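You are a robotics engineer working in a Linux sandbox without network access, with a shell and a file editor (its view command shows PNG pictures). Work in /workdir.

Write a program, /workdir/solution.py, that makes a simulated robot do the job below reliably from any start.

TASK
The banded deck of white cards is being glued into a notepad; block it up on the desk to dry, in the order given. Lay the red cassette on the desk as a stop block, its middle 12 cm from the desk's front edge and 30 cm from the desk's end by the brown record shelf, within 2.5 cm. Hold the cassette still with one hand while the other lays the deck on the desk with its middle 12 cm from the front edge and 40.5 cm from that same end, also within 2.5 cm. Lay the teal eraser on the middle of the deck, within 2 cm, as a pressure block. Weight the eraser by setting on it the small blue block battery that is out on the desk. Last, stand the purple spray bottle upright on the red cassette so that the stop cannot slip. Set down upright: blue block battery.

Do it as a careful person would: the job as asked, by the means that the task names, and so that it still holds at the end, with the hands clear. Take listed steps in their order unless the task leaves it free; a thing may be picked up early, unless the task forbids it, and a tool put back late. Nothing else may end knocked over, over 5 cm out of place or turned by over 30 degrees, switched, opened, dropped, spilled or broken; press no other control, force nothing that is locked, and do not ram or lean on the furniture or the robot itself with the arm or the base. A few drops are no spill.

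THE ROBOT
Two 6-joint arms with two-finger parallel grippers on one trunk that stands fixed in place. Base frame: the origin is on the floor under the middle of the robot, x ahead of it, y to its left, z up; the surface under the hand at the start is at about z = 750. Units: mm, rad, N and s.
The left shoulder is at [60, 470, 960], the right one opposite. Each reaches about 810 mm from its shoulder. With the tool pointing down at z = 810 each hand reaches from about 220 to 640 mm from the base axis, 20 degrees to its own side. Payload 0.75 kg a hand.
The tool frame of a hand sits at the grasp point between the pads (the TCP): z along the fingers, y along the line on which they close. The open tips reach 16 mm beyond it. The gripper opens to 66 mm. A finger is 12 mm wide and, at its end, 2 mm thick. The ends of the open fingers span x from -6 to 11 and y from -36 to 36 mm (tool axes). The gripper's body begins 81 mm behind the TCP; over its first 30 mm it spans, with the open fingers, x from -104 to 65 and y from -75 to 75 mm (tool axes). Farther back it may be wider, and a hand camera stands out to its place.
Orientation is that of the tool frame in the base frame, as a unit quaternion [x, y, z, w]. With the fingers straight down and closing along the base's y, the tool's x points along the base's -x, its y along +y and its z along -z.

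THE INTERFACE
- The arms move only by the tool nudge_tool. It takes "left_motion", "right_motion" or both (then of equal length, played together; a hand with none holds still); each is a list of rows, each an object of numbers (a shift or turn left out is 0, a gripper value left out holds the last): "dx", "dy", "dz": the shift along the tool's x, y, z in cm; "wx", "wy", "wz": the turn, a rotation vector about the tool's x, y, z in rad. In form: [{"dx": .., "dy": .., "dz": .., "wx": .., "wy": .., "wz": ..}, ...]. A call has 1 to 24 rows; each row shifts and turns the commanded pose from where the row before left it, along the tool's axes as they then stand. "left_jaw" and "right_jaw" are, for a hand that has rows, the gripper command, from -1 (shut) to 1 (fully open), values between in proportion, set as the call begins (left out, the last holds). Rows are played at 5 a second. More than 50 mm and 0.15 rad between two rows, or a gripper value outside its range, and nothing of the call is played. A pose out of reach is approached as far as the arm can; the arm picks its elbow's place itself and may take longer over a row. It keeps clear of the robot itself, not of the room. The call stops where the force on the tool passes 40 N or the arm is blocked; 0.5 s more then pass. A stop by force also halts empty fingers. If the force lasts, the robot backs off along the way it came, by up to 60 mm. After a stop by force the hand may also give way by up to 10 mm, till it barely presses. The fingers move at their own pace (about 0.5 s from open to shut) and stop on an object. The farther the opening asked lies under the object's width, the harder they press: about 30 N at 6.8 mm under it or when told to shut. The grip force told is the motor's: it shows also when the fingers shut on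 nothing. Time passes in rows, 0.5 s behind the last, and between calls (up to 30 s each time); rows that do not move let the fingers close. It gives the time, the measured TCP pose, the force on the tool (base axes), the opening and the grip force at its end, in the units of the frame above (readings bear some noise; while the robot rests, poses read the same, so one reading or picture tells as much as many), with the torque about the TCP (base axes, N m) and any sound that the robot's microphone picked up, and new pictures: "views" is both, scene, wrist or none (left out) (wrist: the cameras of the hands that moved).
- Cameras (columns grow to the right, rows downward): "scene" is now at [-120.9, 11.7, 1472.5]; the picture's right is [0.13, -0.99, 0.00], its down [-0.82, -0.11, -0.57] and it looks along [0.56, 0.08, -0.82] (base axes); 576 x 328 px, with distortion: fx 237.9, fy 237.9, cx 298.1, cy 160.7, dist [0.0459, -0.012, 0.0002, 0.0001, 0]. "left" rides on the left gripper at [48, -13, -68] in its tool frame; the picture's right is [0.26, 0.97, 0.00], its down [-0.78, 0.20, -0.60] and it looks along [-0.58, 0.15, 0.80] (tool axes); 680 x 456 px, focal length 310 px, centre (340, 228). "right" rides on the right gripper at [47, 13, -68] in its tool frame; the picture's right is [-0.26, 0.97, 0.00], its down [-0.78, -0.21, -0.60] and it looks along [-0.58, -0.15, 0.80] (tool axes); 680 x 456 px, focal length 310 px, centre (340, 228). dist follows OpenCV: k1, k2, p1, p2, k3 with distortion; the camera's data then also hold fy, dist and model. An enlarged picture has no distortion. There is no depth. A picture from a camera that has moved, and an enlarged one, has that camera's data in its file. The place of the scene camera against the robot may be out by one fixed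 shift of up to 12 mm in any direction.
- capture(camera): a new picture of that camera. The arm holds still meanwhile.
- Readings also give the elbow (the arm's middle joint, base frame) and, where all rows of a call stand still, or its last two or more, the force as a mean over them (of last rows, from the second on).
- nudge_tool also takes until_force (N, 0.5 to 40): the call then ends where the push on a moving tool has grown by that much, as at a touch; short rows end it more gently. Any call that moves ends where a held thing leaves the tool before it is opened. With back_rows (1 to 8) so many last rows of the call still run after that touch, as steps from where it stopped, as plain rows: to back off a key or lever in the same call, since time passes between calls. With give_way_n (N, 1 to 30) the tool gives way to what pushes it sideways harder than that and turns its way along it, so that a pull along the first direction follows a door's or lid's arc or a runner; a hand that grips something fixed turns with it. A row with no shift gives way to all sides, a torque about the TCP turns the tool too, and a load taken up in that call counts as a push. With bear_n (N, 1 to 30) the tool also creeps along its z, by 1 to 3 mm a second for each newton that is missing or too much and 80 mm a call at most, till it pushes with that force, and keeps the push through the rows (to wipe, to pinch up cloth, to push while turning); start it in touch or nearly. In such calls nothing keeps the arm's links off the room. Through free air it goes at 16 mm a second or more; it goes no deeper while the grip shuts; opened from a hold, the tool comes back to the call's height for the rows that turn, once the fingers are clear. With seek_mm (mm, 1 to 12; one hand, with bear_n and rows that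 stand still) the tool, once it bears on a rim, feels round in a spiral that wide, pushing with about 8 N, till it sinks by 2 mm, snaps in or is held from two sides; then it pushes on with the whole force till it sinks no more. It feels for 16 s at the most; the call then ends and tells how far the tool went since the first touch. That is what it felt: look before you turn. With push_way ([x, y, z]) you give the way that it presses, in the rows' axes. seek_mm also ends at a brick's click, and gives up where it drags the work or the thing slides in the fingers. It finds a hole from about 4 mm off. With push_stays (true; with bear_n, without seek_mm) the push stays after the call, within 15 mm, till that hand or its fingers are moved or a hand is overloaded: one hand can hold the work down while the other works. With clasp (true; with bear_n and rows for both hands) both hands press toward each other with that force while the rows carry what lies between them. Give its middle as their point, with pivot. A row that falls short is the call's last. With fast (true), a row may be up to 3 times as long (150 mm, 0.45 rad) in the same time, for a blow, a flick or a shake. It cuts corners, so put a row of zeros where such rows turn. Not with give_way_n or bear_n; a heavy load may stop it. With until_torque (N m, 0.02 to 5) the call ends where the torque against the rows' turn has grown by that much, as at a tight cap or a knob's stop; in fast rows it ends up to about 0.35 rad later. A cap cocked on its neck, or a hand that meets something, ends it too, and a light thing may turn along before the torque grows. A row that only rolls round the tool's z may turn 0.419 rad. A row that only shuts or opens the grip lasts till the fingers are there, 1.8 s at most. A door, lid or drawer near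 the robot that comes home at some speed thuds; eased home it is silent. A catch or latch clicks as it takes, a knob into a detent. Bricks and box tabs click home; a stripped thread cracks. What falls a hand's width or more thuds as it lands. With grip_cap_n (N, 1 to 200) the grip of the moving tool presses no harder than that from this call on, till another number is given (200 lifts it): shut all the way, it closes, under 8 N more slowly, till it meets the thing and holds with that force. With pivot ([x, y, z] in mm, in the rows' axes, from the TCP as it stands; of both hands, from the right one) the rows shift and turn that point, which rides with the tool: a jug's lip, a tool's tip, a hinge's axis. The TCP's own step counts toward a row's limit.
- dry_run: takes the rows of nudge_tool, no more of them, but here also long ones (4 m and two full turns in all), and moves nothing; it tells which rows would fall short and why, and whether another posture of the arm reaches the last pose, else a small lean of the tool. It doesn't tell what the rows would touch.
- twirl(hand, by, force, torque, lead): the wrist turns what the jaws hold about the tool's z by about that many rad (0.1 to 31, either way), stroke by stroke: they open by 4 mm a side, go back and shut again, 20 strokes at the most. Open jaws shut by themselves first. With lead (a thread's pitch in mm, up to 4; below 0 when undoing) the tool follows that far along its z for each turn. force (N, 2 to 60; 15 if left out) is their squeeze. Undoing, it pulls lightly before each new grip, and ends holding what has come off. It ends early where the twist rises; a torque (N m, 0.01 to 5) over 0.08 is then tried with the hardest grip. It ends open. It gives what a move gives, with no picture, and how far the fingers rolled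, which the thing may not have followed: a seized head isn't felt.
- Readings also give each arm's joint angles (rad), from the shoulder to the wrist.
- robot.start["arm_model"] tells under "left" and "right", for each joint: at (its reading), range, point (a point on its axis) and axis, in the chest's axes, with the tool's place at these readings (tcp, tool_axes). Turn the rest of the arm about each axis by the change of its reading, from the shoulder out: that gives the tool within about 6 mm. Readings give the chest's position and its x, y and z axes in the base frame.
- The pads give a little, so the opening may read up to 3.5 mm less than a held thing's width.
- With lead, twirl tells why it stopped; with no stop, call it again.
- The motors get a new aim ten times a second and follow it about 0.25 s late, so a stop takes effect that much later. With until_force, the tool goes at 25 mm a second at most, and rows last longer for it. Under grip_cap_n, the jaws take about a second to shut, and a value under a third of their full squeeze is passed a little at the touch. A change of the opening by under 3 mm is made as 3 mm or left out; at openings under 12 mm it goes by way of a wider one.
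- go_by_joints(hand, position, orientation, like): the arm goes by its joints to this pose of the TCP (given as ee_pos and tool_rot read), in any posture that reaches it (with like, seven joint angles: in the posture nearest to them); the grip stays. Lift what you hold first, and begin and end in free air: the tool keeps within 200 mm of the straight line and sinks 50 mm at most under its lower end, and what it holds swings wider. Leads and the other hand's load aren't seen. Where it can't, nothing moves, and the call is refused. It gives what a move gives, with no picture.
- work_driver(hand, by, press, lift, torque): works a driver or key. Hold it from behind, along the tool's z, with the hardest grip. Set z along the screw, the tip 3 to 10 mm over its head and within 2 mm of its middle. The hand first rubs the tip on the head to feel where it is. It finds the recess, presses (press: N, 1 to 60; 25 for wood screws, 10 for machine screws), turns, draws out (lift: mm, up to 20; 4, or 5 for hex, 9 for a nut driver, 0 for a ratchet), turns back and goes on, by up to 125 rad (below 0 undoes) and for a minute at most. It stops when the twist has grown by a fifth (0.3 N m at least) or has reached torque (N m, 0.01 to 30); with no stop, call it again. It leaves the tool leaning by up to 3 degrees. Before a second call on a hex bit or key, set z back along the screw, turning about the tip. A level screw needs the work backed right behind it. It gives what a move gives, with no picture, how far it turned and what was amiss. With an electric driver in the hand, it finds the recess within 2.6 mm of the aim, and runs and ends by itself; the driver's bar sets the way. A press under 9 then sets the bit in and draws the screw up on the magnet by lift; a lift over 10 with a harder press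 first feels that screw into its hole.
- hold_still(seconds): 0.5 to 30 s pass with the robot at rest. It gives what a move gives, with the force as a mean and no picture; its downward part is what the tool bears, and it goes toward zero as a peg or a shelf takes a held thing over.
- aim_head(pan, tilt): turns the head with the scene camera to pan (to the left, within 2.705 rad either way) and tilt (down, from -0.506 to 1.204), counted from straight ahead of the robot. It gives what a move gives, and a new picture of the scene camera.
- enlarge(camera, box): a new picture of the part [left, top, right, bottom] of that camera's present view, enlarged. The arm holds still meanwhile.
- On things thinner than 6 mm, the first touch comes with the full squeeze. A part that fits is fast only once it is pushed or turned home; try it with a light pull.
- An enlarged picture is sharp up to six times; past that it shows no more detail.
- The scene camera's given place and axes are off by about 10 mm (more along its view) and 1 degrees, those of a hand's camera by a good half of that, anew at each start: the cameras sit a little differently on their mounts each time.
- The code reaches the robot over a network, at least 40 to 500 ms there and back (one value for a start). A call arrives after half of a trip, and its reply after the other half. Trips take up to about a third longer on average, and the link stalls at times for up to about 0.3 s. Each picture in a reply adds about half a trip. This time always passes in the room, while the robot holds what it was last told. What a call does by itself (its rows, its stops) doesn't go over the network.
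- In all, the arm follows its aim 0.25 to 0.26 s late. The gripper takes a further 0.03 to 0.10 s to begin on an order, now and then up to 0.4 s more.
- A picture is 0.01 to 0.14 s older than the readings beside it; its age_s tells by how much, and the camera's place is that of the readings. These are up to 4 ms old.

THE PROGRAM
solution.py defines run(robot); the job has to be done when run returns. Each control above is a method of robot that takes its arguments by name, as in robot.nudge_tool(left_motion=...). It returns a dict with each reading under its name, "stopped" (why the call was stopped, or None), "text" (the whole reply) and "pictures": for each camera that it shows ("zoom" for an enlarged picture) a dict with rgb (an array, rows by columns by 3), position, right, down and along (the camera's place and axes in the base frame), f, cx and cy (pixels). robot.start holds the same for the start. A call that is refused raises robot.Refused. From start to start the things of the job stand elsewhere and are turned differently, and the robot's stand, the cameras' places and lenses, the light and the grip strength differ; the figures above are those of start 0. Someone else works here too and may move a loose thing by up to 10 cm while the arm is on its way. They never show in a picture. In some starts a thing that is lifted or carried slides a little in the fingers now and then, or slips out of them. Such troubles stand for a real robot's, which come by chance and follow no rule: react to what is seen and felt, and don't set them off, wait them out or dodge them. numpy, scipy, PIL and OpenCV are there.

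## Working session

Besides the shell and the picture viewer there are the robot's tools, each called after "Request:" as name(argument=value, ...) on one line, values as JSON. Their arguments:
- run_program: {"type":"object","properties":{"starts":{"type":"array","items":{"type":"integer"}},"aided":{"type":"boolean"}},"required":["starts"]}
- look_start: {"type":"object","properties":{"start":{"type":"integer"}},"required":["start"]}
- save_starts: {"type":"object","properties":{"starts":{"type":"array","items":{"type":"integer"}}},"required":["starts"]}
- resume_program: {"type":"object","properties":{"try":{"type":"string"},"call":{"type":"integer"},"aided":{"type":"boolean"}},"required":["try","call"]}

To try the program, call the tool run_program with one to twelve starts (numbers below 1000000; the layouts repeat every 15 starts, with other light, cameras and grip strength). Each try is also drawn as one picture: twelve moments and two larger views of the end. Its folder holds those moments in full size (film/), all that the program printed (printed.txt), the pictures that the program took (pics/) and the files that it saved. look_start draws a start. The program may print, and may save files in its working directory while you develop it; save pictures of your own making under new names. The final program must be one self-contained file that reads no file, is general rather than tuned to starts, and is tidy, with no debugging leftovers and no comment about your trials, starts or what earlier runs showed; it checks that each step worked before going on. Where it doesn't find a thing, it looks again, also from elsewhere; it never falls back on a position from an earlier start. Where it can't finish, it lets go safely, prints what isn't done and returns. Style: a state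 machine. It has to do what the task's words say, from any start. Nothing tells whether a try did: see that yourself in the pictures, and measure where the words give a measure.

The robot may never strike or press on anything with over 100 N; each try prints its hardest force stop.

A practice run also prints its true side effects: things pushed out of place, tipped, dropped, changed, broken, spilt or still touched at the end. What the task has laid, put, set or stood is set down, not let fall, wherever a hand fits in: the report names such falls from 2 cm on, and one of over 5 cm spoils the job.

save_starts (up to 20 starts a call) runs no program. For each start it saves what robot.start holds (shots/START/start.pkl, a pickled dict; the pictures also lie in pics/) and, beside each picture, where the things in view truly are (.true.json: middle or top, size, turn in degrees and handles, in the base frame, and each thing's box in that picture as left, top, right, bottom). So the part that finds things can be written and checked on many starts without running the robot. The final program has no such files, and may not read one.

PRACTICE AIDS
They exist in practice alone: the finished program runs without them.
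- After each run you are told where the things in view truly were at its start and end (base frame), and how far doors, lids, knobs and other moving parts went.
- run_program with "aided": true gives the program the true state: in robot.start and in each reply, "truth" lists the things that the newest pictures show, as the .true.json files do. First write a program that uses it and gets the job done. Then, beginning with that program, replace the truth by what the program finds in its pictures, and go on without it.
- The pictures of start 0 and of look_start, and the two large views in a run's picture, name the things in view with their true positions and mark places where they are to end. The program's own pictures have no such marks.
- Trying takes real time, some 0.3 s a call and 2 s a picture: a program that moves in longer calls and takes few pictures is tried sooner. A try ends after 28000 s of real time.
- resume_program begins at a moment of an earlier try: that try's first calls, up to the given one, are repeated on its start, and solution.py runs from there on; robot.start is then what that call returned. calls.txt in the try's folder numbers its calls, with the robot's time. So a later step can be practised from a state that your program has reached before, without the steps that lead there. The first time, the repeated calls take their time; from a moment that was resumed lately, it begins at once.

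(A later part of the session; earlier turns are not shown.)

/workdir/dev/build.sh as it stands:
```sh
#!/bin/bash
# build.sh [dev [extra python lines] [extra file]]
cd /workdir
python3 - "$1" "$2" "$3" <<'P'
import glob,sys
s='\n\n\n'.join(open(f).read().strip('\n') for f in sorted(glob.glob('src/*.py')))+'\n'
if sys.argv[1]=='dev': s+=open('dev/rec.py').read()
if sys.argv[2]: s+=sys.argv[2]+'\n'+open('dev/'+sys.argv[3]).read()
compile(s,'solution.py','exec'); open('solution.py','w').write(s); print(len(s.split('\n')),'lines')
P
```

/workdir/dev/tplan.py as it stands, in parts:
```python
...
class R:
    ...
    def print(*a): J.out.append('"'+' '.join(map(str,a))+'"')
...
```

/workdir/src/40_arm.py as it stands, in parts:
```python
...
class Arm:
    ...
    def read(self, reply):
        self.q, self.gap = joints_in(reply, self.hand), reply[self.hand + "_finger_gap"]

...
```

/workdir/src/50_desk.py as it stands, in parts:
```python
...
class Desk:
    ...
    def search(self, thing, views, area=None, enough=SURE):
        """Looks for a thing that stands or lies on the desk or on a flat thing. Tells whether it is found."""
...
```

```bash
cd /workdir && dev/build.sh dev && cat dev/sum.py dev/log.sh dev/show.py && grep -n "not in its place" -B28 runs/011_start36/dbg.txt | cut -c1-230 | head -70
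```

```text
1822 lines
# sum.py RUNPREFIX : short report on the runs
import sys,glob,re,numpy as np
for d in sorted(glob.glob(f'/workdir/runs/{sys.argv[1]}*'),key=lambda d:(d.split('_')[0],int(d.split('start')[-1]))):
    try: L=open(d+'/dbg.txt').read().split('\n')
    except Exception: continue
    err=np.array([[float(v) for v in re.search(r'err \[(.*?)\]',l).group(1).split()] for l in L if ' glide ' in l] or [[0,0,0]])
    print('==',d.split('/')[-1],L[-2].split()[:2],'glide rms',np.sqrt((err**2).mean(0)).round(1),'max',np.abs(err).max(0))
    for l in L:
        if re.search('TRULY|SOUND|SAID|SEEK|ASIDE|DRAG|NOPLAN|Error|Traceback'+(('|'+sys.argv[2]) if len(sys.argv)>2 else ''),l): print('  ',l[:200])
#!/bin/bash
# log.sh RUN from to [extra-exclude]
awk -v a=$2 -v b=$3 '$1>=a && $1<=b' /workdir/runs/$1/dbg.txt | grep -v "  gap\|  find\|view ${4:+\\|$4}" | sed 's/ dq \[[^]]*\]//; s/ q \[[^]]*\]//; s/\(err \[[^]]*\]\) \[[^]]*\]/\1/' | uniq | cut -c1-150
# show.py RUN i j:thing ...   pictures with the last fit that used them
exec(open('/workdir/dev/load.py').read())
L,K,V=run_log(sys.argv[1]); ims=[]
for a in sys.argv[2:]:
    i,_,n=a.partition(':'); i=int(i)
    f=[f for f in L['fits'] if i in f[2] and (not n or f[1].startswith(n))]
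    ims.append(full(V[i],BY[f[-1][1]],f[-1][3]) if f else full(V[i]))
cv2.imwrite('view/w.png',grid(ims,min(3,len(ims)))[...,::-1])
175- 323.9 #132   glide right (449.0 -252.5 794.1 y90.5 t0.1) err [-1.5 -0.5 -3.1] [ 0.2 -0.  -0. ] dq [ 0.  4.  6.  2. -7. -2.] F [-2.5, -2.2, -10.7] gap 20.7
176- 325.0 #133   view 43 right
177- 325.0 #133 load eraser [-0.5  0.   1.2 -0.  -0.  -0.1] (447.8 -249.0 773.7 y-89.5 t0.1) true(445.0 -252.0 770 y-90 t0) gap 20.7
178- 328.2 #134   travel right (316.8 -111.6 793.3 y90.5 t0.0) err [ 53.1 -57.    0.4] q [0.76 0.54 1.74 0.   0.89 2.36] gap 20.7
179- 329.3 #135   view 44 right
180- 329.3 #135 load eraser [-0.7  0.1  1.5 -0.  -0.  -0. ] (370.1 -164.9 776.5 y-89.4 t0.2) true(368.0 -167.0 772 y-90 t0) gap 20.7
181- 329.3 #135 refit deck [44] True (316.3 -108.0 753.0 y-89.5 t0.0) true(315.0 -110.0 750 y-90 t0) sup 0.72 shown 0.51
182- 332.0 #136   travel right (316.3 -112.0 792.9 y90.6 t0.0) err [ 0.7 -0.3  2. ] q [0.94 0.56 1.7  0.   0.9  2.54] gap 20.7
183- 333.1 #137   view 45 right
184- 333.1 #137 load eraser [-0.7  0.1  1.5 -0.  -0.  -0.1] (316.4 -107.7 777.3 y-89.7 t0.2) true(315.0 -109.0 773 y-90 t0) gap 20.7
185- 333.1 #137 refit deck [45] True (316.6 -108.2 752.4 y-89.6 t0.0) true(315.0 -110.0 750 y-90 t0) sup 0.52 shown 0.15
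186- 333.1 #137 SET_DOWN
187- 334.7 #138   glide right (316.6 -112.2 787.6 y90.5 t0.0) err [0.8 0.5 1.4] [-0.1  0.2  0. ] dq [-1. -3. -1. -0.  0. -0.] F [-4.5, -7.0, 4.8] gap 20.7
188- 336.5 #139   glide right (316.6 -112.2 782.6 y90.5 t0.0) err [-0.5  0.1  0.2] [ 0.1 -0.2  0. ] dq [ 1.  1. -3. -0.  5.  2.] F [-0.3, -1.2, 7.1] gap 20.7
189- 338.4 #140   view 46 right
190- 338.4 #140   pressed right (316.1 -112.1 782.6 y90.5 t0.1) F [0.0, -2.4, 8.5] gap 20.7
191- 340.8 #141   gap right 54 53.7 (316.1 -111.6 782.9 y90.6 t0.1)
192- 343.4 #142   glide right (316.1 -111.5 813.9 y90.6 t0.1) err [ 1.  -0.1  1.5] [-0.3  0.4  0.2] dq [-2. -6.  4.  0. -6.  1.] F [-0.6, -2.0, -9.8] gap 53.7
193- 343.4 #142 CHECK
194- 345.3 #143   gap right 66.0 65.7 (316.5 -111.4 815.3 y90.5 t0.3)
195- 346.4 #144   view 47 right
196- 348.8 #145   glide right (315.9 -76.4 867.1 y90.3 t0.0) err [ 1.2 -0.4 -1.6] [-0.  -0.   0.1] dq [-2.  3.  0. -0. -3. -1.] F [-9.1, -15.2, -2.0] gap 65.7
197- 349.9 #146   view 48 right
198- 349.9 #146 refit eraser [47, 48] True (316.0 -108.3 764.3 y-89.6 t0.0) true(314.0 -110.0 761 y-90 t0) sup 0.63 shown 1.95
199- 349.9 #146     find eraser (316.1 -113.1 752.5 y-90.1 t0.0) 0.44
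200- 349.9 #146     find eraser (315.7 -86.2 763.7 y90.5 t0.0) 0.67
201- 349.9 #146     find eraser (290.9 -32.2 763.6 y-119.0 t0.0) 0.30
202- 349.9 #146 search eraser [47, 48] True (315.7 -86.2 763.7 y90.5 t0.0) true(314.0 -110.0 761 y-90 t0) sup 0.74 shown 1.61
203: 349.9 #146 SAID CHECK: the eraser is not in its place
```

Request:
run_program(starts=[59], aided=true)

```text
start 59: the program ran to its end; ended at 441 s after 219 calls; force stops 0; side effects: none; picture: runs/013_start59/film.png
truly, at the start (base frame, mm): cassette middle [283.0, 110.0, 755.0], turned -90.0 degrees; banded card deck middle [286.0, -175.0, 755.0], turned -90.0 degrees; eraser middle [422.0, -107.0, 756.0], turned -90.0 degrees; block battery middle [449.0, 19.0, 774.0], turned 115.0 degrees; desk cleaner bottle middle [476.0, 175.0, 862.0], turned 94.0 degrees; desk cleaner bottle trigger middle [477.0, 144.0, 930.0], turned to -0.0 degrees (shut 0.0, open 20.0); card reader middle [585.0, -100.0, 763.0], turned -90.0 degrees; memory card middle [556.0, -9.0, 751.0], turned -80.0 degrees; crumpled paper ball middle [551.0, 291.0, 770.0], turned -90.0 degrees; memory card middle [566.0, 38.0, 751.0], turned -105.0 degrees; usb dock middle [600.0, -220.0, 764.0], turned -90.0 degrees; reader cord middle [633.0, -167.0, 754.0]; mobile phone middle [620.0, 200.0, 754.0], turned -84.0 degrees; usb stick middle [555.0, -334.0, 754.0], turned -20.0 degrees; usb stick middle [597.0, -320.0, 754.0], turned -12.0 degrees; cassette middle [670.0, 70.0, 755.0], turned -82.0 degrees
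truly, at the end (base frame, mm): cassette middle [321.0, 47.0, 755.0], turned -89.0 degrees; desk front top [345.0, -700.0, 750.0], turned -90.0 degrees; banded card deck middle [317.0, -57.0, 755.0], turned -90.0 degrees; eraser middle [318.0, -54.0, 767.0], turned -89.0 degrees; block battery middle [319.0, -56.0, 797.0], turned 91.0 degrees; desk cleaner bottle middle [321.0, 38.0, 872.0], turned 91.0 degrees; pitch wheel middle [555.0, -565.0, 790.0], turned to -0.0 degrees (shut -40.0, open 40.0); volume slider middle [555.0, -627.0, 813.0], slid to 22.0 (shut 0.0, open 44.0); modulation wheel middle [556.0, -595.0, 790.0], turned to -0.0 degrees (shut 0.0, open 80.0)
truly, parts that move: desk cleaner bottle trigger turns from 0 (shut) to 20 (open) degrees: -0 at the start, -0 to -0 on the way, -0 at the end; pitch wheel turns from -40 (shut) to 40 (open) degrees: -0 at the start, -0 to -0 on the way, -0 at the end; volume slider slides from 0 (shut) to 44 (open) mm: 22 at the start, 22 to 22 on the way, 22 at the end; modulation wheel turns from 0 (shut) to 80 (open) degrees: -0 at the start, -0 to -0 on the way, -0 at the end; tape rewind key slides from 0 (shut) to 2 (open) mm: -0 at the start, -0 to -0 on the way, -0 at the end; tape play key slides from 0 (shut) to 2 (open) mm: -0 at the start, -0 to -0 on the way, -0 at the end; tape forward key slides from 0 (shut) to 2 (open) mm: -0 at the start, -0 to -0 on the way, -0 at the end; tape stop key slides from 0 (shut) to 2 (open) mm: -0 at the start, -0 to -0 on the way, -0 at the end
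done
t 440.8 calls 219 views 75 cpu 29
```

```bash
cd /workdir && rm -f view/w.png && python3 dev/show.py 011_start36 47:era 48:era 45 && grep -n "not in its place" -A40 runs/011_start36/dbg.txt | grep -v "glide\|gap\|view" | cut -c1-200 | head -30; sed -n 170,250p runs/012_start59/calls.txt | cut -c1-110
```

```text
203: 349.9 #146 SAID CHECK: the eraser is not in its place
204- 349.9 #146 RECOVER
208- 354.0 #149 watch 49 batt 0.76/1.00 bott 0.82/1.00 cass 0.84/0.89 deck 0.78/0.79 eras 0.64/1.00 
211- 361.1 #152 watch 50 batt 0.75/1.00 bott 0.84/1.00 cass 0.89/0.89 deck 0.72/0.80 eras 0.65/1.00 
212- 361.1 #152 APPROACH
213- 361.1 #152 PLAN eraser right (315.7 -82.9 782.4 y-89.5 t0.0) -> (316.6 -104.9 782.1 y-89.6 t0.0) grip 0 
217- 368.2 #155 watch 51 batt 0.75/1.00 bott 0.83/1.00 cass 0.82/0.89 deck 0.77/0.56 eras 0.74/0.95 
219- 369.7 #156 refit eraser [52] True (316.7 -86.8 763.8 y90.3 t0.0) true(314.0 -110.0 761 y-90 t0) sup 0.56 shown 1.00
220- 369.7 #156     find eraser (317.7 -103.7 752.6 y-87.9 t0.0) 0.66
221- 369.7 #156     find eraser (316.8 -109.1 763.9 y-89.7 t0.0) 0.78
222- 369.7 #156     find eraser (284.1 -50.1 763.6 y101.9 t0.0) 0.26
223- 369.7 #156 search eraser [52] True (316.8 -109.1 763.9 y-89.7 t0.0) true(314.0 -110.0 761 y-90 t0) sup 0.83 shown 1.00
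224- 369.7 #156 APPROACH
225- 369.7 #156 PLAN eraser right (316.8 -108.0 783.0 y-89.7 t10.0) -> (316.6 -107.1 782.5 y-89.6 t10.0) grip 0 
229- 373.5 #159 watch 53 batt 0.77/1.00 bott 0.83/1.00 cass 0.89/1.00 deck 0.86/0.62 eras 0.91/1.00 
231- 375.0 #160 refit eraser [54] True (316.0 -109.9 764.1 y-89.7 t0.0) true(314.0 -110.0 761 y-90 t0) sup 0.79 shown 1.00
234- 378.6 #162 refit eraser [55] True (316.6 -108.8 764.7 y-89.7 t0.0) true(314.0 -110.0 761 y-90 t0) sup 0.66 shown 0.98
235- 378.6 #162 refit eraser [54, 55] True (316.4 -109.1 765.0 y-89.8 t0.0) true(314.0 -110.0 761 y-90 t0) sup 0.76 shown 1.98
236- 378.6 #162 GRASP
170 357.7 s nudge_tool
171 359.8 s nudge_tool
172 360.7 s nudge_tool
173 362.7 s nudge_tool
174 363.7 s nudge_tool
175 365.1 s nudge_tool
176 366.4 s nudge_tool
177 368.2 s nudge_tool
178 369.6 s nudge_tool
179 372.6 s nudge_tool
180 373.7 s nudge_tool
181 374.6 s nudge_tool
182 376.6 s nudge_tool
183 377.6 s nudge_tool
184 381.6 s nudge_tool
185 383.6 s nudge_tool
186 383.6 s enlarge
187 389.1 s nudge_tool
188 390.0 s nudge_tool
189 390.0 s enlarge
190 394.1 s nudge_tool
191 395.1 s nudge_tool
192 399.3 s nudge_tool
193 400.2 s nudge_tool
194 405.6 s nudge_tool
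195 408.4 s nudge_tool
196 409.4 s nudge_tool
197 413.8 s nudge_tool
198 417.7 s nudge_tool
199 417.8 s enlarge
200 418.8 s nudge_tool
201 420.8 s nudge_tool
202 421.8 s nudge_tool
203 423.2 s nudge_tool
204 424.7 s nudge_tool
205 426.7 s nudge_tool
206 428.0 s nudge_tool
207 429.8 s nudge_tool
208 430.8 s nudge_tool
209 432.2 s nudge_tool
210 433.5 s nudge_tool
211 435.4 s nudge_tool
212 436.8 s nudge_tool
213 439.7 s nudge_tool
214 441.2 s nudge_tool
215 442.1 s nudge_tool
216 444.1 s nudge_tool
217 445.1 s nudge_tool
218 450.1 s nudge_tool
219 451.3 s nudge_tool
220 455.7 s nudge_tool
221 455.7 s enlarge
222 456.7 s nudge_tool
223 458.8 s nudge_tool
224 458.8 s enlarge
225 460.2 s nudge_tool
226 462.0 s nudge_tool
227 464.1 s nudge_tool
228 465.5 s nudge_tool
229 467.9 s nudge_tool
230 468.8 s nudge_tool
231 468.9 s enlarge
232 472.1 s nudge_tool
233 473.1 s nudge_tool
234 473.1 s enlarge
235 475.6 s nudge_tool
236 476.5 s nudge_tool
237 476.6 s enlarge
238 476.7 s enlarge
239 478.3 s nudge_tool
240 479.7 s nudge_tool
241 481.0 s nudge_tool
242 482.8 s nudge_tool
243 484.2 s nudge_tool
244 487.3 s nudge_tool
245 488.7 s nudge_tool
246 488.7 s enlarge
247 490.5 s nudge_tool
248 491.5 s nudge_tool
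249 496.3 s nudge_tool
250 496.4 s enlarge
```

View /workdir/view/w.png

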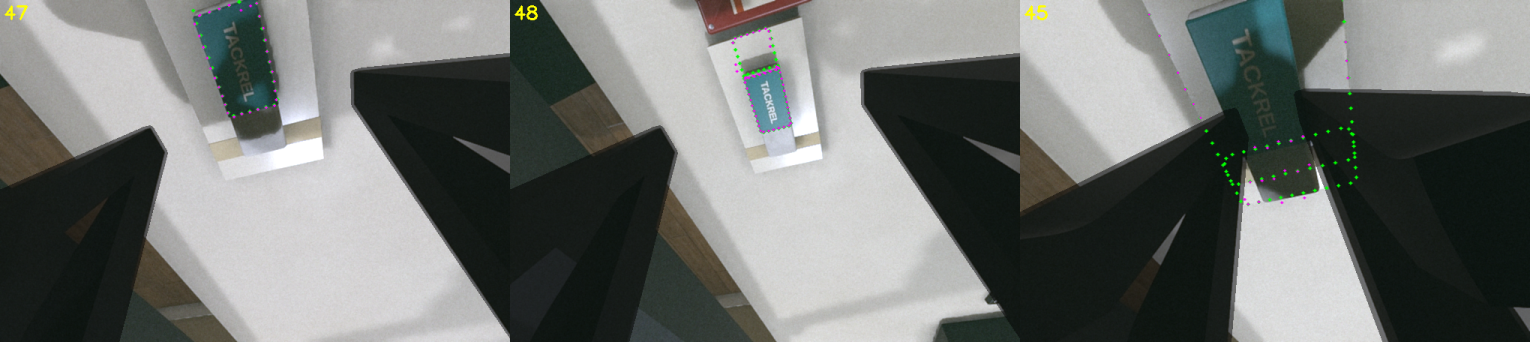

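```bash
cd /workdir && ls runs/012_start59/pics | grep png | awk '$1>="150"' | tr '\n' ' '; rm -f view/w.png; python3 - <<'E'
import cv2,glob,numpy as np
fs=[f for f in sorted(glob.glob('runs/012_start59/pics/*.png')) if 156<=int(f.split('/')[-1][:3])<=201]
ims=[]
for f in fs:
    im=cv2.resize(cv2.imread(f),(400,268),interpolation=cv2.INTER_AREA); cv2.putText(im,f.split('/')[-1][:-4],(5,20),0,.6,(0,255,255),2); ims.append(im)
while len(ims)%4: ims.append(ims[0]*0)
cv2.imwrite('view/w.png',np.vstack([np.hstack(ims[i:i+4]) for i in range(0,len(ims),4)]))
E
```

```text
156_zoom.png 157_right.png 159_right.png 166_right.png 168_right.png 172_right.png 177_right.png 179_right.png 182_zoom.png 183_right.png 190_zoom.png 191_left.png 193_left.png 200_left.png 202_left.png 204_left.png 206_left.png 208_left.png 212_left.png 216_left.png 218_left.png 221_zoom.png 225_zoom.png 227_right.png 229_right.png 232_right.png 236_zoom.png 237_right.png 239_right.png 245_right.png 248_right.png 253_right.png 255_right.png 259_zoom.png 260_left.png 262_zoom.png 269_left.png 270_zoom.png 272_left.png 273_zoom.png 275_left.png 276_zoom.png 277_zoom.png 281_left.png 286_zoom.png 288_left.png 290_zoom.png 
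```

View /workdir/view/w.png

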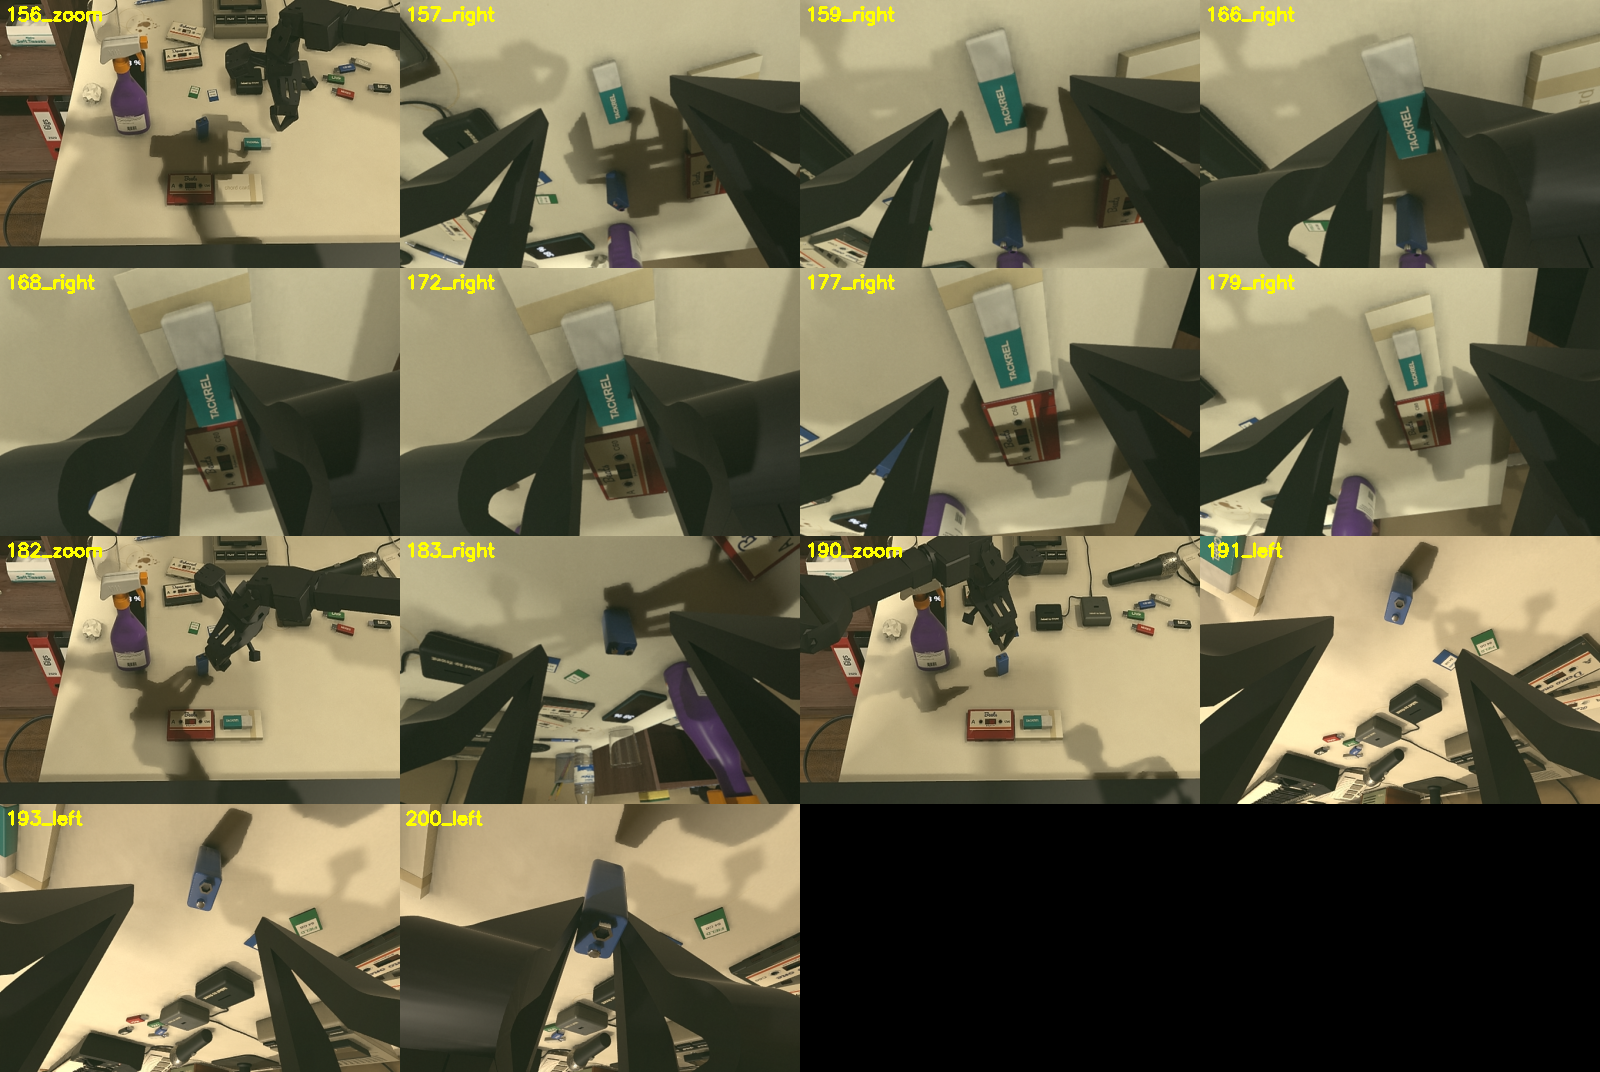

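```bash
cd /workdir && cat > dev/pics.py <<'E'
# pics.py RUN from to
import cv2,glob,sys,numpy as np
fs=[f for f in sorted(glob.glob(f'/workdir/runs/{sys.argv[1]}/pics/*.png')) if int(sys.argv[2])<=int(f.split('/')[-1][:3])<=int(sys.argv[3])]
ims=[]
for f in fs:
    im=cv2.resize(cv2.imread(f),(400,268),interpolation=cv2.INTER_AREA); cv2.putText(im,f.split('/')[-1][:-4],(5,20),0,.6,(0,255,255),2); ims.append(im)
while len(ims)%4: ims.append(ims[0]*0)
cv2.imwrite('/workdir/view/w.png',np.vstack([np.hstack(ims[i:i+4]) for i in range(0,len(ims),4)]))
E
rm -f view/w.png; python3 dev/pics.py 012_start59 204 239
```

```text
(no output)
```

View /workdir/view/w.png

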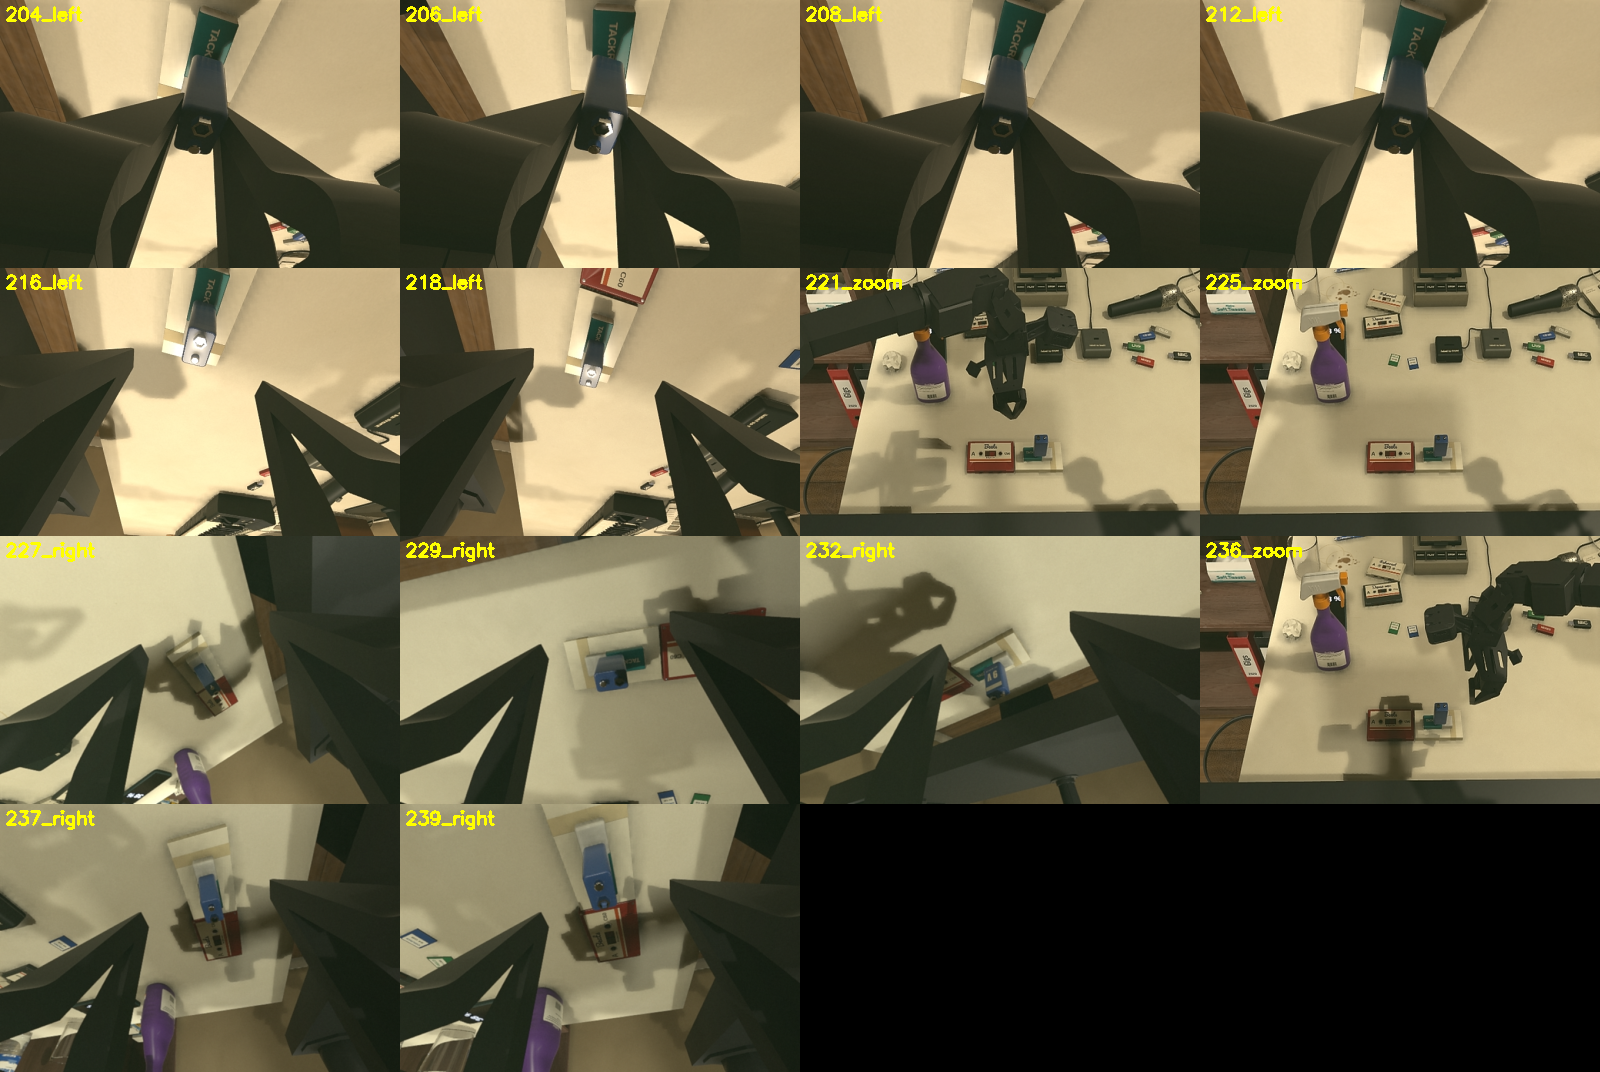

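```bash
cd /workdir && for d in runs/00[5-9]* runs/01*; do s=$(grep -h -v "^t \|^done" $d/printed.txt | cut -c1-90 | tr '\n' '|' | cut -c1-200); [ -n "$s" ] && echo "$(basename $d): $s"; done; ls runs | wc -l; grep -h "^ *[0-9.]* #[0-9]* load" runs/0{08,09,10,11,13}*/dbg.txt | awk '{gsub(/\[/,"[ "); print $4, ($8>4||$8<-4)?"slid":"ok"}' | sort | uniq -c
```

```text
006_start3: STAND_BOTTLE: the bottle does not stay in sight|STAND_BOTTLE: the bottle does not stay in sight|STAND_BOTTLE: the bottle does not stay in sight|STAND_BOTTLE: the bottle does not stay in sight|STAND_BO
007_start13: LAY_CASSETTE: missed the cassette|
007_start7: STAND_BOTTLE: the bottle is not to be seen|
008_start12: LAY_DECK: could not hold the cassette|LAY_DECK: could not hold the cassette|LAY_DECK: could not hold the cassette|LAY_DECK: could not hold the cassette|LAY_DECK: could not hold the cassette|LAY_DECK: 
008_start13: SURVEY: the bottle is not to be seen|
008_start5: LAY_DECK: stopped in row 6 (right hand): the held thing left the tool; the commanded pose |SET_BATTERY: the battery is not in its place|SET_BATTERY: no way to move the battery|SET_BATTERY: no way to m
008_start7: STAND_BOTTLE: no free way for the left hand|STAND_BOTTLE: no free way for the left hand|STAND_BOTTLE: no free way for the left hand|STAND_BOTTLE: no free way for the left hand|STAND_BOTTLE: no free wa
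009_start12: CARRY: the cassette is not where it was laid|CARRY: the cassette is not where it was laid|CARRY: the cassette is not where it was laid|CARRY: the cassette is not where it was laid|CHECK: the deck is n
010_start12: CARRY: stopped in row 5 (left hand): the held thing left the tool; the commanded pose is n|
010_start25: CARRY: stopped in row 7 (right hand): the held thing left the tool; the commanded pose is |
010_start29: CARRY: stopped in row 7 (right hand): the held thing left the tool; the commanded pose is |
011_start30: CARRY: hook|GRASP: missed the battery|not done: deck, eraser, battery, bottle|
011_start31: CARRY: no free way for the left hand|CARRY: hook|not done: battery, bottle|
011_start34: CARRY: hook|
011_start36: CHECK: the eraser is not in its place|CARRY: hook|CARRY: stopped in row 23 (right hand): the held thing left the tool; the commanded pose is|
011_start37: CARRY: hook|GRASP: missed the battery|not done: battery, bottle|
011_start43: CARRY: hook|
012_start59: CHECK: the battery is not in its place|
42
     72 battery ok
      9 battery slid
     58 bottle ok
     21 bottle slid
     59 cassette ok
     59 deck ok
      1 deck slid
     70 eraser ok
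```

```bash
cd /workdir && cat > dev/refits.py <<'E'
import re,glob,sys,numpy as np
rows=[]
for d in sorted(sum((glob.glob(f'/workdir/runs/{p}*') for p in sys.argv[1].split(',')),[])):
    try: L=open(d+'/dbg.txt').read().split('\n')
    except Exception: continue
    st='SURVEY'
    for l in L:
        m=re.match(r' *[\d.]+ #\d+ ([A-Z_]{4,})',l)
        if m and m.group(1) not in('PLAN','TRULY','SAID','SOUND','NOPLAN','STOPPED'): st=m.group(1)
        m=re.search(r'refit (\w+) \[(.*?)\] (\w+) \((\S+) (\S+) (\S+) y(\S+) t(\S+)\) true\((\S+) (\S+) (\S+) y(\S+) t(\S+)\) sup (\S+) shown (\S+)',l)
        if m:
            g=m.groups(); rows.append((st,g[0],len(g[1].split(',')),g[2]=='True',np.hypot(float(g[3])-float(g[8]),float(g[4])-float(g[9])),float(g[13]),float(g[14]),float(g[12]),d[-12:],l[:12]))
for key in sorted({r[:3] for r in rows}):
    R=[r for r in rows if r[:3]==key and r[7]<5]; ok=[r for r in R if r[3]]
    if ok: print(key,len(R),'ok',len(ok),'err',np.percentile([r[4] for r in ok],[50,90,100]).round(1),'sup',np.percentile([r[5] for r in ok],[0,10,50]).round(2),'shown',np.percentile([r[6] for r in ok],[0,10,50]).round(2))
for r in rows:
    if r[3] and r[4]>7 and r[7]<5: print(r)
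E
python3 dev/refits.py 010,011,013
```

```text
('APPROACH', 'battery', 1) 46 ok 46 err [ 2.8  8.2 15.2] sup [0.64 0.8  0.87] shown [0.64 1.   1.  ]
('APPROACH', 'battery', 2) 20 ok 20 err [ 2.8  8.4 15.1] sup [0.75 0.84 0.92] shown [1.66 2.   2.  ]
('APPROACH', 'bottle', 2) 13 ok 13 err [ 4.5  6.1 18.8] sup [0.63 0.64 0.76] shown [1.59 1.64 2.  ]
('APPROACH', 'cassette', 1) 32 ok 32 err [ 2.3  9.2 15.8] sup [0.72 0.8  0.85] shown [0.73 0.82 0.92]
('APPROACH', 'cassette', 2) 16 ok 16 err [ 2.5  8.1 13.3] sup [0.85 0.86 0.9 ] shown [1.67 1.75 1.86]
('APPROACH', 'deck', 1) 34 ok 34 err [2.8 7.5 9.8] sup [0.49 0.56 0.7 ] shown [0.7  0.84 0.98]
('APPROACH', 'deck', 2) 17 ok 17 err [2.8 6.9 9.6] sup [0.64 0.67 0.71] shown [1.7  1.81 1.89]
('APPROACH', 'eraser', 1) 40 ok 38 err [ 3.1  7.5 23.4] sup [0.52 0.55 0.78] shown [0.89 1.   1.  ]
('APPROACH', 'eraser', 2) 18 ok 18 err [ 3.   7.3 13.2] sup [0.65 0.69 0.78] shown [1.9  1.99 2.  ]
('CHECK', 'battery', 2) 15 ok 15 err [ 3.5  9.2 11. ] sup [0.47 0.64 0.82] shown [1.82 1.98 2.  ]
('CHECK', 'bottle', 2) 13 ok 13 err [ 3.5  7.1 14. ] sup [0.49 0.55 0.75] shown [1.63 1.71 1.83]
('CHECK', 'cassette', 2) 15 ok 15 err [ 2.3  7.6 12.4] sup [0.83 0.86 0.88] shown [1.67 1.77 1.85]
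('CHECK', 'deck', 2) 15 ok 15 err [ 2.7  7.6 11.8] sup [0.57 0.61 0.67] shown [1.65 1.68 1.86]
('CHECK', 'eraser', 2) 18 ok 18 err [ 2.8  7.4 11.8] sup [0.54 0.62 0.77] shown [1.89 1.97 2.  ]
('GRASP', 'cassette', 1) 54 ok 13 err [ 2.4  5.5 13. ] sup [0.65 0.69 0.82] shown [0.3  0.34 0.5 ]
('GRASP', 'deck', 1) 28 ok 20 err [ 3.   8.7 11.6] sup [0.47 0.51 0.65] shown [0.15 0.29 0.5 ]
('GRASP', 'eraser', 1) 26 ok 15 err [ 3.2  8.8 12.1] sup [0.5  0.53 0.67] shown [0.11 0.24 0.63]
('HOLD', 'cassette', 1) 54 ok 54 err [ 2.9  9.9 14.8] sup [0.5  0.75 0.86] shown [0.43 0.48 0.74]
('HOLD', 'cassette', 2) 18 ok 18 err [ 2.8  8.3 12. ] sup [0.62 0.85 0.93] shown [1.55 1.6  1.67]
('GRASP', 'deck', 1, True, np.float64(7.710382610480509), 0.65, 0.19, 0.0, '/010_start24', ' 324.6 #136 ')
('APPROACH', 'cassette', 1, True, np.float64(15.764834283937153), 0.72, 1.0, 0.0, '/010_start26', ' 175.8 #58 r')
('APPROACH', 'cassette', 1, True, np.float64(12.93213052826176), 0.85, 0.86, 0.0, '/010_start26', ' 179.1 #60 r')
('APPROACH', 'cassette', 2, True, np.float64(13.34053971921677), 0.89, 1.86, 0.0, '/010_start26', ' 179.1 #60 r')
('CHECK', 'cassette', 2, True, np.float64(12.402015965156645), 0.88, 1.91, 0.0, '/010_start26', ' 213.7 #81 r')
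('HOLD', 'cassette', 1, True, np.float64(11.287160847617981), 0.9, 1.0, 0.0, '/010_start26', ' 225.1 #86 r')
('HOLD', 'cassette', 1, True, np.float64(10.737783756436887), 0.87, 0.7, 0.0, '/010_start26', ' 228.3 #88 r')
('HOLD', 'cassette', 2, True, np.float64(11.078808600206065), 0.93, 1.68, 0.0, '/010_start26', ' 228.3 #88 r')
('HOLD', 'cassette', 1, True, np.float64(11.250777750893485), 0.83, 0.49, 0.0, '/010_start26', ' 236.6 #93 r')
('APPROACH', 'deck', 1, True, np.float64(9.7082439194738), 0.74, 1.0, 0.0, '/010_start26', ' 245.7 #98 r')
('APPROACH', 'deck', 1, True, np.float64(9.827003612495519), 0.68, 0.95, 0.0, '/010_start26', ' 249.0 #100 ')
('APPROACH', 'deck', 2, True, np.float64(9.631718434422812), 0.74, 1.94, 0.0, '/010_start26', ' 249.0 #100 ')
('CHECK', 'deck', 2, True, np.float64(11.818629362155328), 0.65, 2.0, 0.0, '/010_start26', ' 280.2 #118 ')
('APPROACH', 'eraser', 1, True, np.float64(13.60661603779573), 0.76, 1.0, 0.0, '/010_start26', ' 296.6 #126 ')
('APPROACH', 'eraser', 1, True, np.float64(13.464768843169956), 0.54, 1.0, 0.0, '/010_start26', ' 299.9 #128 ')
('APPROACH', 'eraser', 2, True, np.float64(13.237069162016182), 0.65, 2.0, 0.0, '/010_start26', ' 299.9 #128 ')
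('GRASP', 'deck', 1, True, np.float64(11.636150566231084), 0.8, 0.72, 0.0, '/010_start26', ' 313.9 #137 ')
('GRASP', 'deck', 1, True, np.float64(11.38463877336474), 0.49, 0.31, 0.0, '/010_start26', ' 317.4 #139 ')
('CHECK', 'eraser', 2, True, np.float64(11.754573577973806), 0.54, 2.0, 0.0, '/010_start26', ' 332.7 #149 ')
('APPROACH', 'battery', 1, True, np.float64(14.848568954616473), 0.91, 1.0, 0.0, '/010_start26', ' 349.6 #155 ')
('APPROACH', 'battery', 1, True, np.float64(15.164761785138609), 0.83, 1.0, 0.0, '/010_start26', ' 352.6 #157 ')
('APPROACH', 'battery', 2, True, np.float64(15.118200951171406), 0.91, 2.0, 0.0, '/010_start26', ' 352.6 #157 ')
('GRASP', 'eraser', 1, True, np.float64(12.088010589009249), 0.52, 0.11, 0.0, '/010_start26', ' 368.5 #166 ')
('CHECK', 'battery', 2, True, np.float64(11.036756769993612), 0.81, 2.0, 0.0, '/010_start26', ' 386.9 #178 ')
('APPROACH', 'bottle', 2, True, np.float64(18.760863519571778), 0.63, 1.59, 0.0, '/010_start26', ' 401.5 #184 ')
('GRASP', 'cassette', 1, True, np.float64(12.979984591670355), 0.71, 0.36, 0.0, '/010_start26', ' 429.3 #199 ')
('CHECK', 'bottle', 2, True, np.float64(14.01606221447381), 0.77, 1.83, 0.0, '/010_start26', ' 449.3 #213 ')
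('APPROACH', 'cassette', 1, True, np.float64(9.534149149242413), 0.87, 0.89, 0.0, '/011_start30', ' 177.1 #57 r')
('APPROACH', 'cassette', 1, True, np.float64(9.43663075467085), 0.85, 0.88, 0.0, '/011_start30', ' 180.1 #59 r')
('APPROACH', 'cassette', 2, True, np.float64(9.437160589923218), 0.91, 1.77, 0.0, '/011_start30', ' 180.1 #59 r')
('CHECK', 'cassette', 2, True, np.float64(7.917701686727028), 0.91, 1.81, 0.0, '/011_start30', ' 210.8 #77 r')
('HOLD', 'cassette', 1, True, np.float64(14.763468427168462), 0.81, 1.0, 0.0, '/011_start30', ' 221.0 #81 r')
('HOLD', 'cassette', 1, True, np.float64(13.509256086106296), 0.65, 0.85, 0.0, '/011_start30', ' 224.0 #83 r')
('HOLD', 'cassette', 2, True, np.float64(12.024142381059855), 0.62, 1.84, 0.0, '/011_start30', ' 224.0 #83 r')
('HOLD', 'cassette', 1, True, np.float64(11.713667231059624), 0.59, 0.65, 0.0, '/011_start30', ' 230.9 #87 r')
('CHECK', 'eraser', 2, True, np.float64(7.134423592694809), 0.61, 2.0, 0.0, '/011_start30', ' 326.2 #145 ')
('APPROACH', 'battery', 1, True, np.float64(8.631338250816041), 0.86, 1.0, 0.0, '/011_start30', ' 331.8 #149 ')
('APPROACH', 'battery', 1, True, np.float64(8.521150157109055), 0.87, 1.0, 0.0, '/011_start30', ' 342.0 #154 ')
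('APPROACH', 'battery', 1, True, np.float64(8.560373823613087), 0.83, 1.0, 0.0, '/011_start30', ' 345.1 #156 ')
('APPROACH', 'battery', 2, True, np.float64(8.50000000000001), 0.89, 2.0, 0.0, '/011_start30', ' 345.1 #156 ')
('APPROACH', 'eraser', 2, True, np.float64(7.077428911688197), 0.83, 2.0, 0.0, '/011_start30', ' 527.3 #235 ')
('CHECK', 'cassette', 2, True, np.float64(7.085901495222749), 0.93, 1.92, 0.0, '/011_start34', ' 229.9 #83 r')
('HOLD', 'cassette', 1, True, np.float64(7.0342021580275995), 0.88, 0.76, 0.0, '/011_start34', ' 243.4 #88 r')
('HOLD', 'cassette', 1, True, np.float64(7.2560319734686844), 0.88, 0.8, 0.0, '/011_start34', ' 246.6 #90 r')
('HOLD', 'cassette', 2, True, np.float64(7.0710678118654755), 0.94, 1.55, 0.0, '/011_start34', ' 246.6 #90 r')
('HOLD', 'cassette', 1, True, np.float64(8.089499366462674), 0.84, 0.63, 0.0, '/011_start34', ' 254.1 #94 r')
('APPROACH', 'deck', 1, True, np.float64(8.100617260431477), 0.67, 1.0, 0.0, '/011_start34', ' 263.8 #99 r')
('APPROACH', 'deck', 1, True, np.float64(8.700574693662471), 0.53, 0.9, 0.0, '/011_start34', ' 267.2 #101 ')
('APPROACH', 'deck', 2, True, np.float64(8.399999999999977), 0.64, 1.89, 0.0, '/011_start34', ' 267.2 #101 ')
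('CHECK', 'deck', 2, True, np.float64(8.039900496896712), 0.67, 1.94, 0.0, '/011_start34', ' 303.6 #122 ')
('APPROACH', 'eraser', 1, True, np.float64(7.349829930005207), 0.8, 1.0, 0.0, '/011_start34', ' 328.2 #131 ')
('APPROACH', 'eraser', 1, True, np.float64(7.962411694957763), 0.72, 1.0, 0.0, '/011_start34', ' 331.7 #133 ')
('APPROACH', 'eraser', 2, True, np.float64(7.8339006886735785), 0.79, 2.0, 0.0, '/011_start34', ' 331.7 #133 ')
('GRASP', 'deck', 1, True, np.float64(8.420213774008376), 0.59, 0.53, 0.0, '/011_start34', ' 353.9 #146 ')
('CHECK', 'eraser', 2, True, np.float64(8.121576201698781), 0.83, 2.0, 0.0, '/011_start34', ' 369.0 #155 ')
('APPROACH', 'battery', 1, True, np.float64(7.424284477308212), 0.86, 1.0, 0.0, '/011_start34', ' 388.6 #162 ')
('APPROACH', 'battery', 1, True, np.float64(7.702596964660674), 0.89, 1.0, 0.0, '/011_start34', ' 391.8 #164 ')
('APPROACH', 'battery', 2, True, np.float64(7.300684899377603), 0.91, 2.0, 0.0, '/011_start34', ' 391.8 #164 ')
('GRASP', 'eraser', 1, True, np.float64(9.200543462209165), 0.84, 0.65, 0.0, '/011_start34', ' 413.6 #176 ')
('CHECK', 'battery', 2, True, np.float64(8.109870529176183), 0.92, 2.0, 0.0, '/011_start34', ' 575.3 #245 ')
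('APPROACH', 'battery', 1, True, np.float64(7.840918313565075), 0.87, 1.0, 0.0, '/011_start34', ' 590.5 #252 ')
('APPROACH', 'battery', 2, True, np.float64(8.386298349093012), 0.86, 2.0, 0.0, '/011_start34', ' 590.5 #252 ')
('GRASP', 'eraser', 1, True, np.float64(8.215229759416337), 0.87, 0.69, 0.0, '/011_start34', ' 605.1 #260 ')
('CHECK', 'battery', 2, True, np.float64(9.904544411531484), 0.74, 2.0, 0.0, '/011_start34', ' 620.5 #269 ')
('CHECK', 'bottle', 2, True, np.float64(7.8057670987546235), 0.78, 1.95, 0.0, '/011_start34', ' 684.7 #306 ')
('APPROACH', 'eraser', 1, True, np.float64(23.35658365429328), 0.56, 1.0, 0.0, '/011_start36', ' 369.7 #156 ')
```

```bash
cd /workdir && cat > dev/bias.py <<'E'
import re,glob,sys,numpy as np
R=[]
for d in sorted(sum((glob.glob(f'/workdir/runs/{p}*') for p in sys.argv[1].split(',')),[])):
    try: T=open(d+'/dbg.txt').read()
    except Exception: continue
    c=re.findall(r'corner \w+ (\S+) (\S+) (\S+) true \[(\S+), (\S+)\]',T)
    if not c: continue
    f,e,lv,tf,te=map(float,c[-1]); row=[]
    for n,off in(('cassette',300),('deck',405)):
        m=re.search(r'END %s \((\S+) (\S+) .*true\((\S+) (\S+)'%n,T)
        x,y,tx,ty=map(float,m.groups()); row+=[tx-tf-120,ty-te+off]
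        row+=[(tx-tf)-(x-f),(ty-te)-(y-e)]
    if max(np.abs(row))<40: R.append(row); print(d[-12:],np.round(row,1))
print(np.mean(R,0).round(1),np.std(R,0).round(1))
E
python3 dev/bias.py 010,011,013
```

```text
/010_start12 [ 11.  -10.    6.2  -3.6   6.   -5.    3.8   1.1]
/010_start18 [10.  -7.   4.9  0.4  9.  -3.   9.7 -1.7]
/010_start21 [ 9.  -6.   6.   1.7  6.  -4.   4.9 -0.8]
/010_start23 [ 8.  -4.   4.3  1.5  3.  -4.   2.6 -1.8]
/010_start24 [ 6.  -4.   3.8 -0.3  5.  -1.   4.3  0.3]
/010_start25 [ 5.  -6.   4.4 -0.4  8.  -3.   5.1 -3.7]
/010_start26 [ 7.  -3.   3.8  0.8  7.  -4.   6.6  0.5]
/010_start29 [10.  -5.   6.5  1.9  5.  -7.   5.8  0.3]
/011_start30 [ 3.  -5.  -1.  -0.9  4.  -6.   2.3 -0.1]
/011_start31 [ 4.  -1.   0.7  0.1 -2.  -2.  -2.7 -3.7]
/011_start34 [ 3.  -4.   2.  -2.2  0.  -1.  -1.9 -0.3]
/011_start36 [ 6.  -5.   2.4 -1.8  0.  -5.   0.4  0.2]
/011_start37 [ 1.  -4.  -3.  -0.3  3.  -2.  -1.1  0.8]
/011_start43 [ 5.  -4.   2.5 -3.4  2.  -3.   0.  -1.2]
/013_start59 [ 6.  -3.   1.8  1.3  2.  -2.   1.9  1.8]
[ 6.3 -4.7  3.  -0.3  3.9 -3.5  2.8 -0.6] [2.8 2.  2.6 1.7 3.  1.7 3.3 1.6]
```

```bash
cd /workdir && nproc && grep -h "TRULY MOVED" runs/0*/dbg.txt | awk '{$1="";$2="";print}' | cut -c1-120 | grep -v "battery.* [789][0-9]\.*[0-9]*$" | head -50
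```

```text
2
  TRULY MOVED cassette [277.0, 150.0, 755.0] -90.0 -> [268.0, 158.0, 755.0] -92.0 0
  TRULY MOVED cassette [268.0, 158.0, 755.0] -92.0 -> [245.0, 159.0, 755.0] -95.0 0
  TRULY MOVED cassette [245.0, 159.0, 755.0] -95.0 -> [269.0, 159.0, 755.0] -93.0 0
  TRULY MOVED cassette [269.0, 159.0, 755.0] -93.0 -> [269.0, 147.0, 755.0] -95.0 0
  TRULY MOVED cassette [269.0, 147.0, 755.0] -95.0 -> [260.0, 149.0, 755.0] -95.0 0
  TRULY MOVED eraser [474.0, -163.0, 756.0] -90.0 -> [420.0, -213.0, 756.0] -87.0 0
  TRULY MOVED desk cleaner bottle [420.0, 122.0, 877.0] -89.0 -> [421.0, 292.0, 792.0] -41.0 85
  TRULY MOVED cassette [325.0, 110.0, 755.0] -90.0 -> [316.0, 111.0, 755.0] -91.0 0
  TRULY MOVED cassette [272.0, 150.0, 755.0] -90.0 -> [263.0, 150.0, 755.0] -90.0 0
  TRULY MOVED banded card deck [342.0, -121.0, 755.0] -90.0 -> [350.0, -120.0, 755.0] -90.0 0
  TRULY MOVED cassette [370.0, 98.0, 755.0] -91.0 -> [364.0, 105.0, 755.0] -91.0 0
  TRULY MOVED cassette [430.0, 174.0, 755.0] -90.0 -> [398.0, 268.0, 755.0] -88.0 0
  TRULY MOVED cassette [403.0, 268.0, 755.0] -88.0 -> [411.0, 269.0, 755.0] -88.0 0
  TRULY MOVED cassette [325.0, 110.0, 755.0] -90.0 -> [377.0, 44.0, 755.0] -92.0 0
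  TRULY MOVED banded card deck [449.0, -65.0, 774.0] -90.0 -> [449.0, -65.0, 755.0] -90.0 0
  TRULY MOVED banded card deck [473.0, -50.0, 765.0] -88.0 -> [473.0, -50.0, 755.0] -88.0 0
  TRULY MOVED cassette [369.0, 45.0, 755.0] -90.0 -> [369.0, 32.0, 755.0] -91.0 0
  TRULY MOVED banded card deck [370.0, -70.0, 767.0] -91.0 -> [370.0, -70.0, 755.0] -93.0 0
  TRULY MOVED cassette [370.0, 53.0, 755.0] -94.0 -> [376.0, 44.0, 755.0] -95.0 0
  TRULY MOVED cassette [328.0, 147.0, 755.0] -90.0 -> [318.0, 146.0, 755.0] -90.0 0
  TRULY MOVED banded card deck [420.0, -8.0, 755.0] -90.0 -> [411.0, -8.0, 755.0] -90.0 0
  TRULY MOVED eraser [422.0, -5.0, 767.0] -90.0 -> [414.0, -6.0, 767.0] -90.0 0
  TRULY MOVED eraser [459.0, -167.0, 756.0] -93.0 -> [399.0, -199.0, 756.0] -90.0 0
  TRULY MOVED cassette [387.0, 148.0, 755.0] -90.0 -> [396.0, 148.0, 755.0] -90.0 0
  TRULY MOVED cassette [419.0, 50.0, 762.0] 90.0 -> [412.0, 55.0, 755.0] 96.0 0
  TRULY MOVED block battery [565.0, 50.0, 799.0] -165.0 -> [568.0, 42.0, 774.0] -165.0 0
  TRULY MOVED desk cleaner bottle [565.0, 231.0, 862.0] -107.0 -> [548.0, 217.0, 865.0] -107.0 16
  TRULY MOVED desk cleaner bottle [548.0, 217.0, 865.0] -107.0 -> [598.0, 388.0, 767.0] 119.0 114
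  TRULY MOVED desk cleaner bottle [598.0, 388.0, 767.0] 119.0 -> [587.0, 376.0, 769.0] 139.0 101
```

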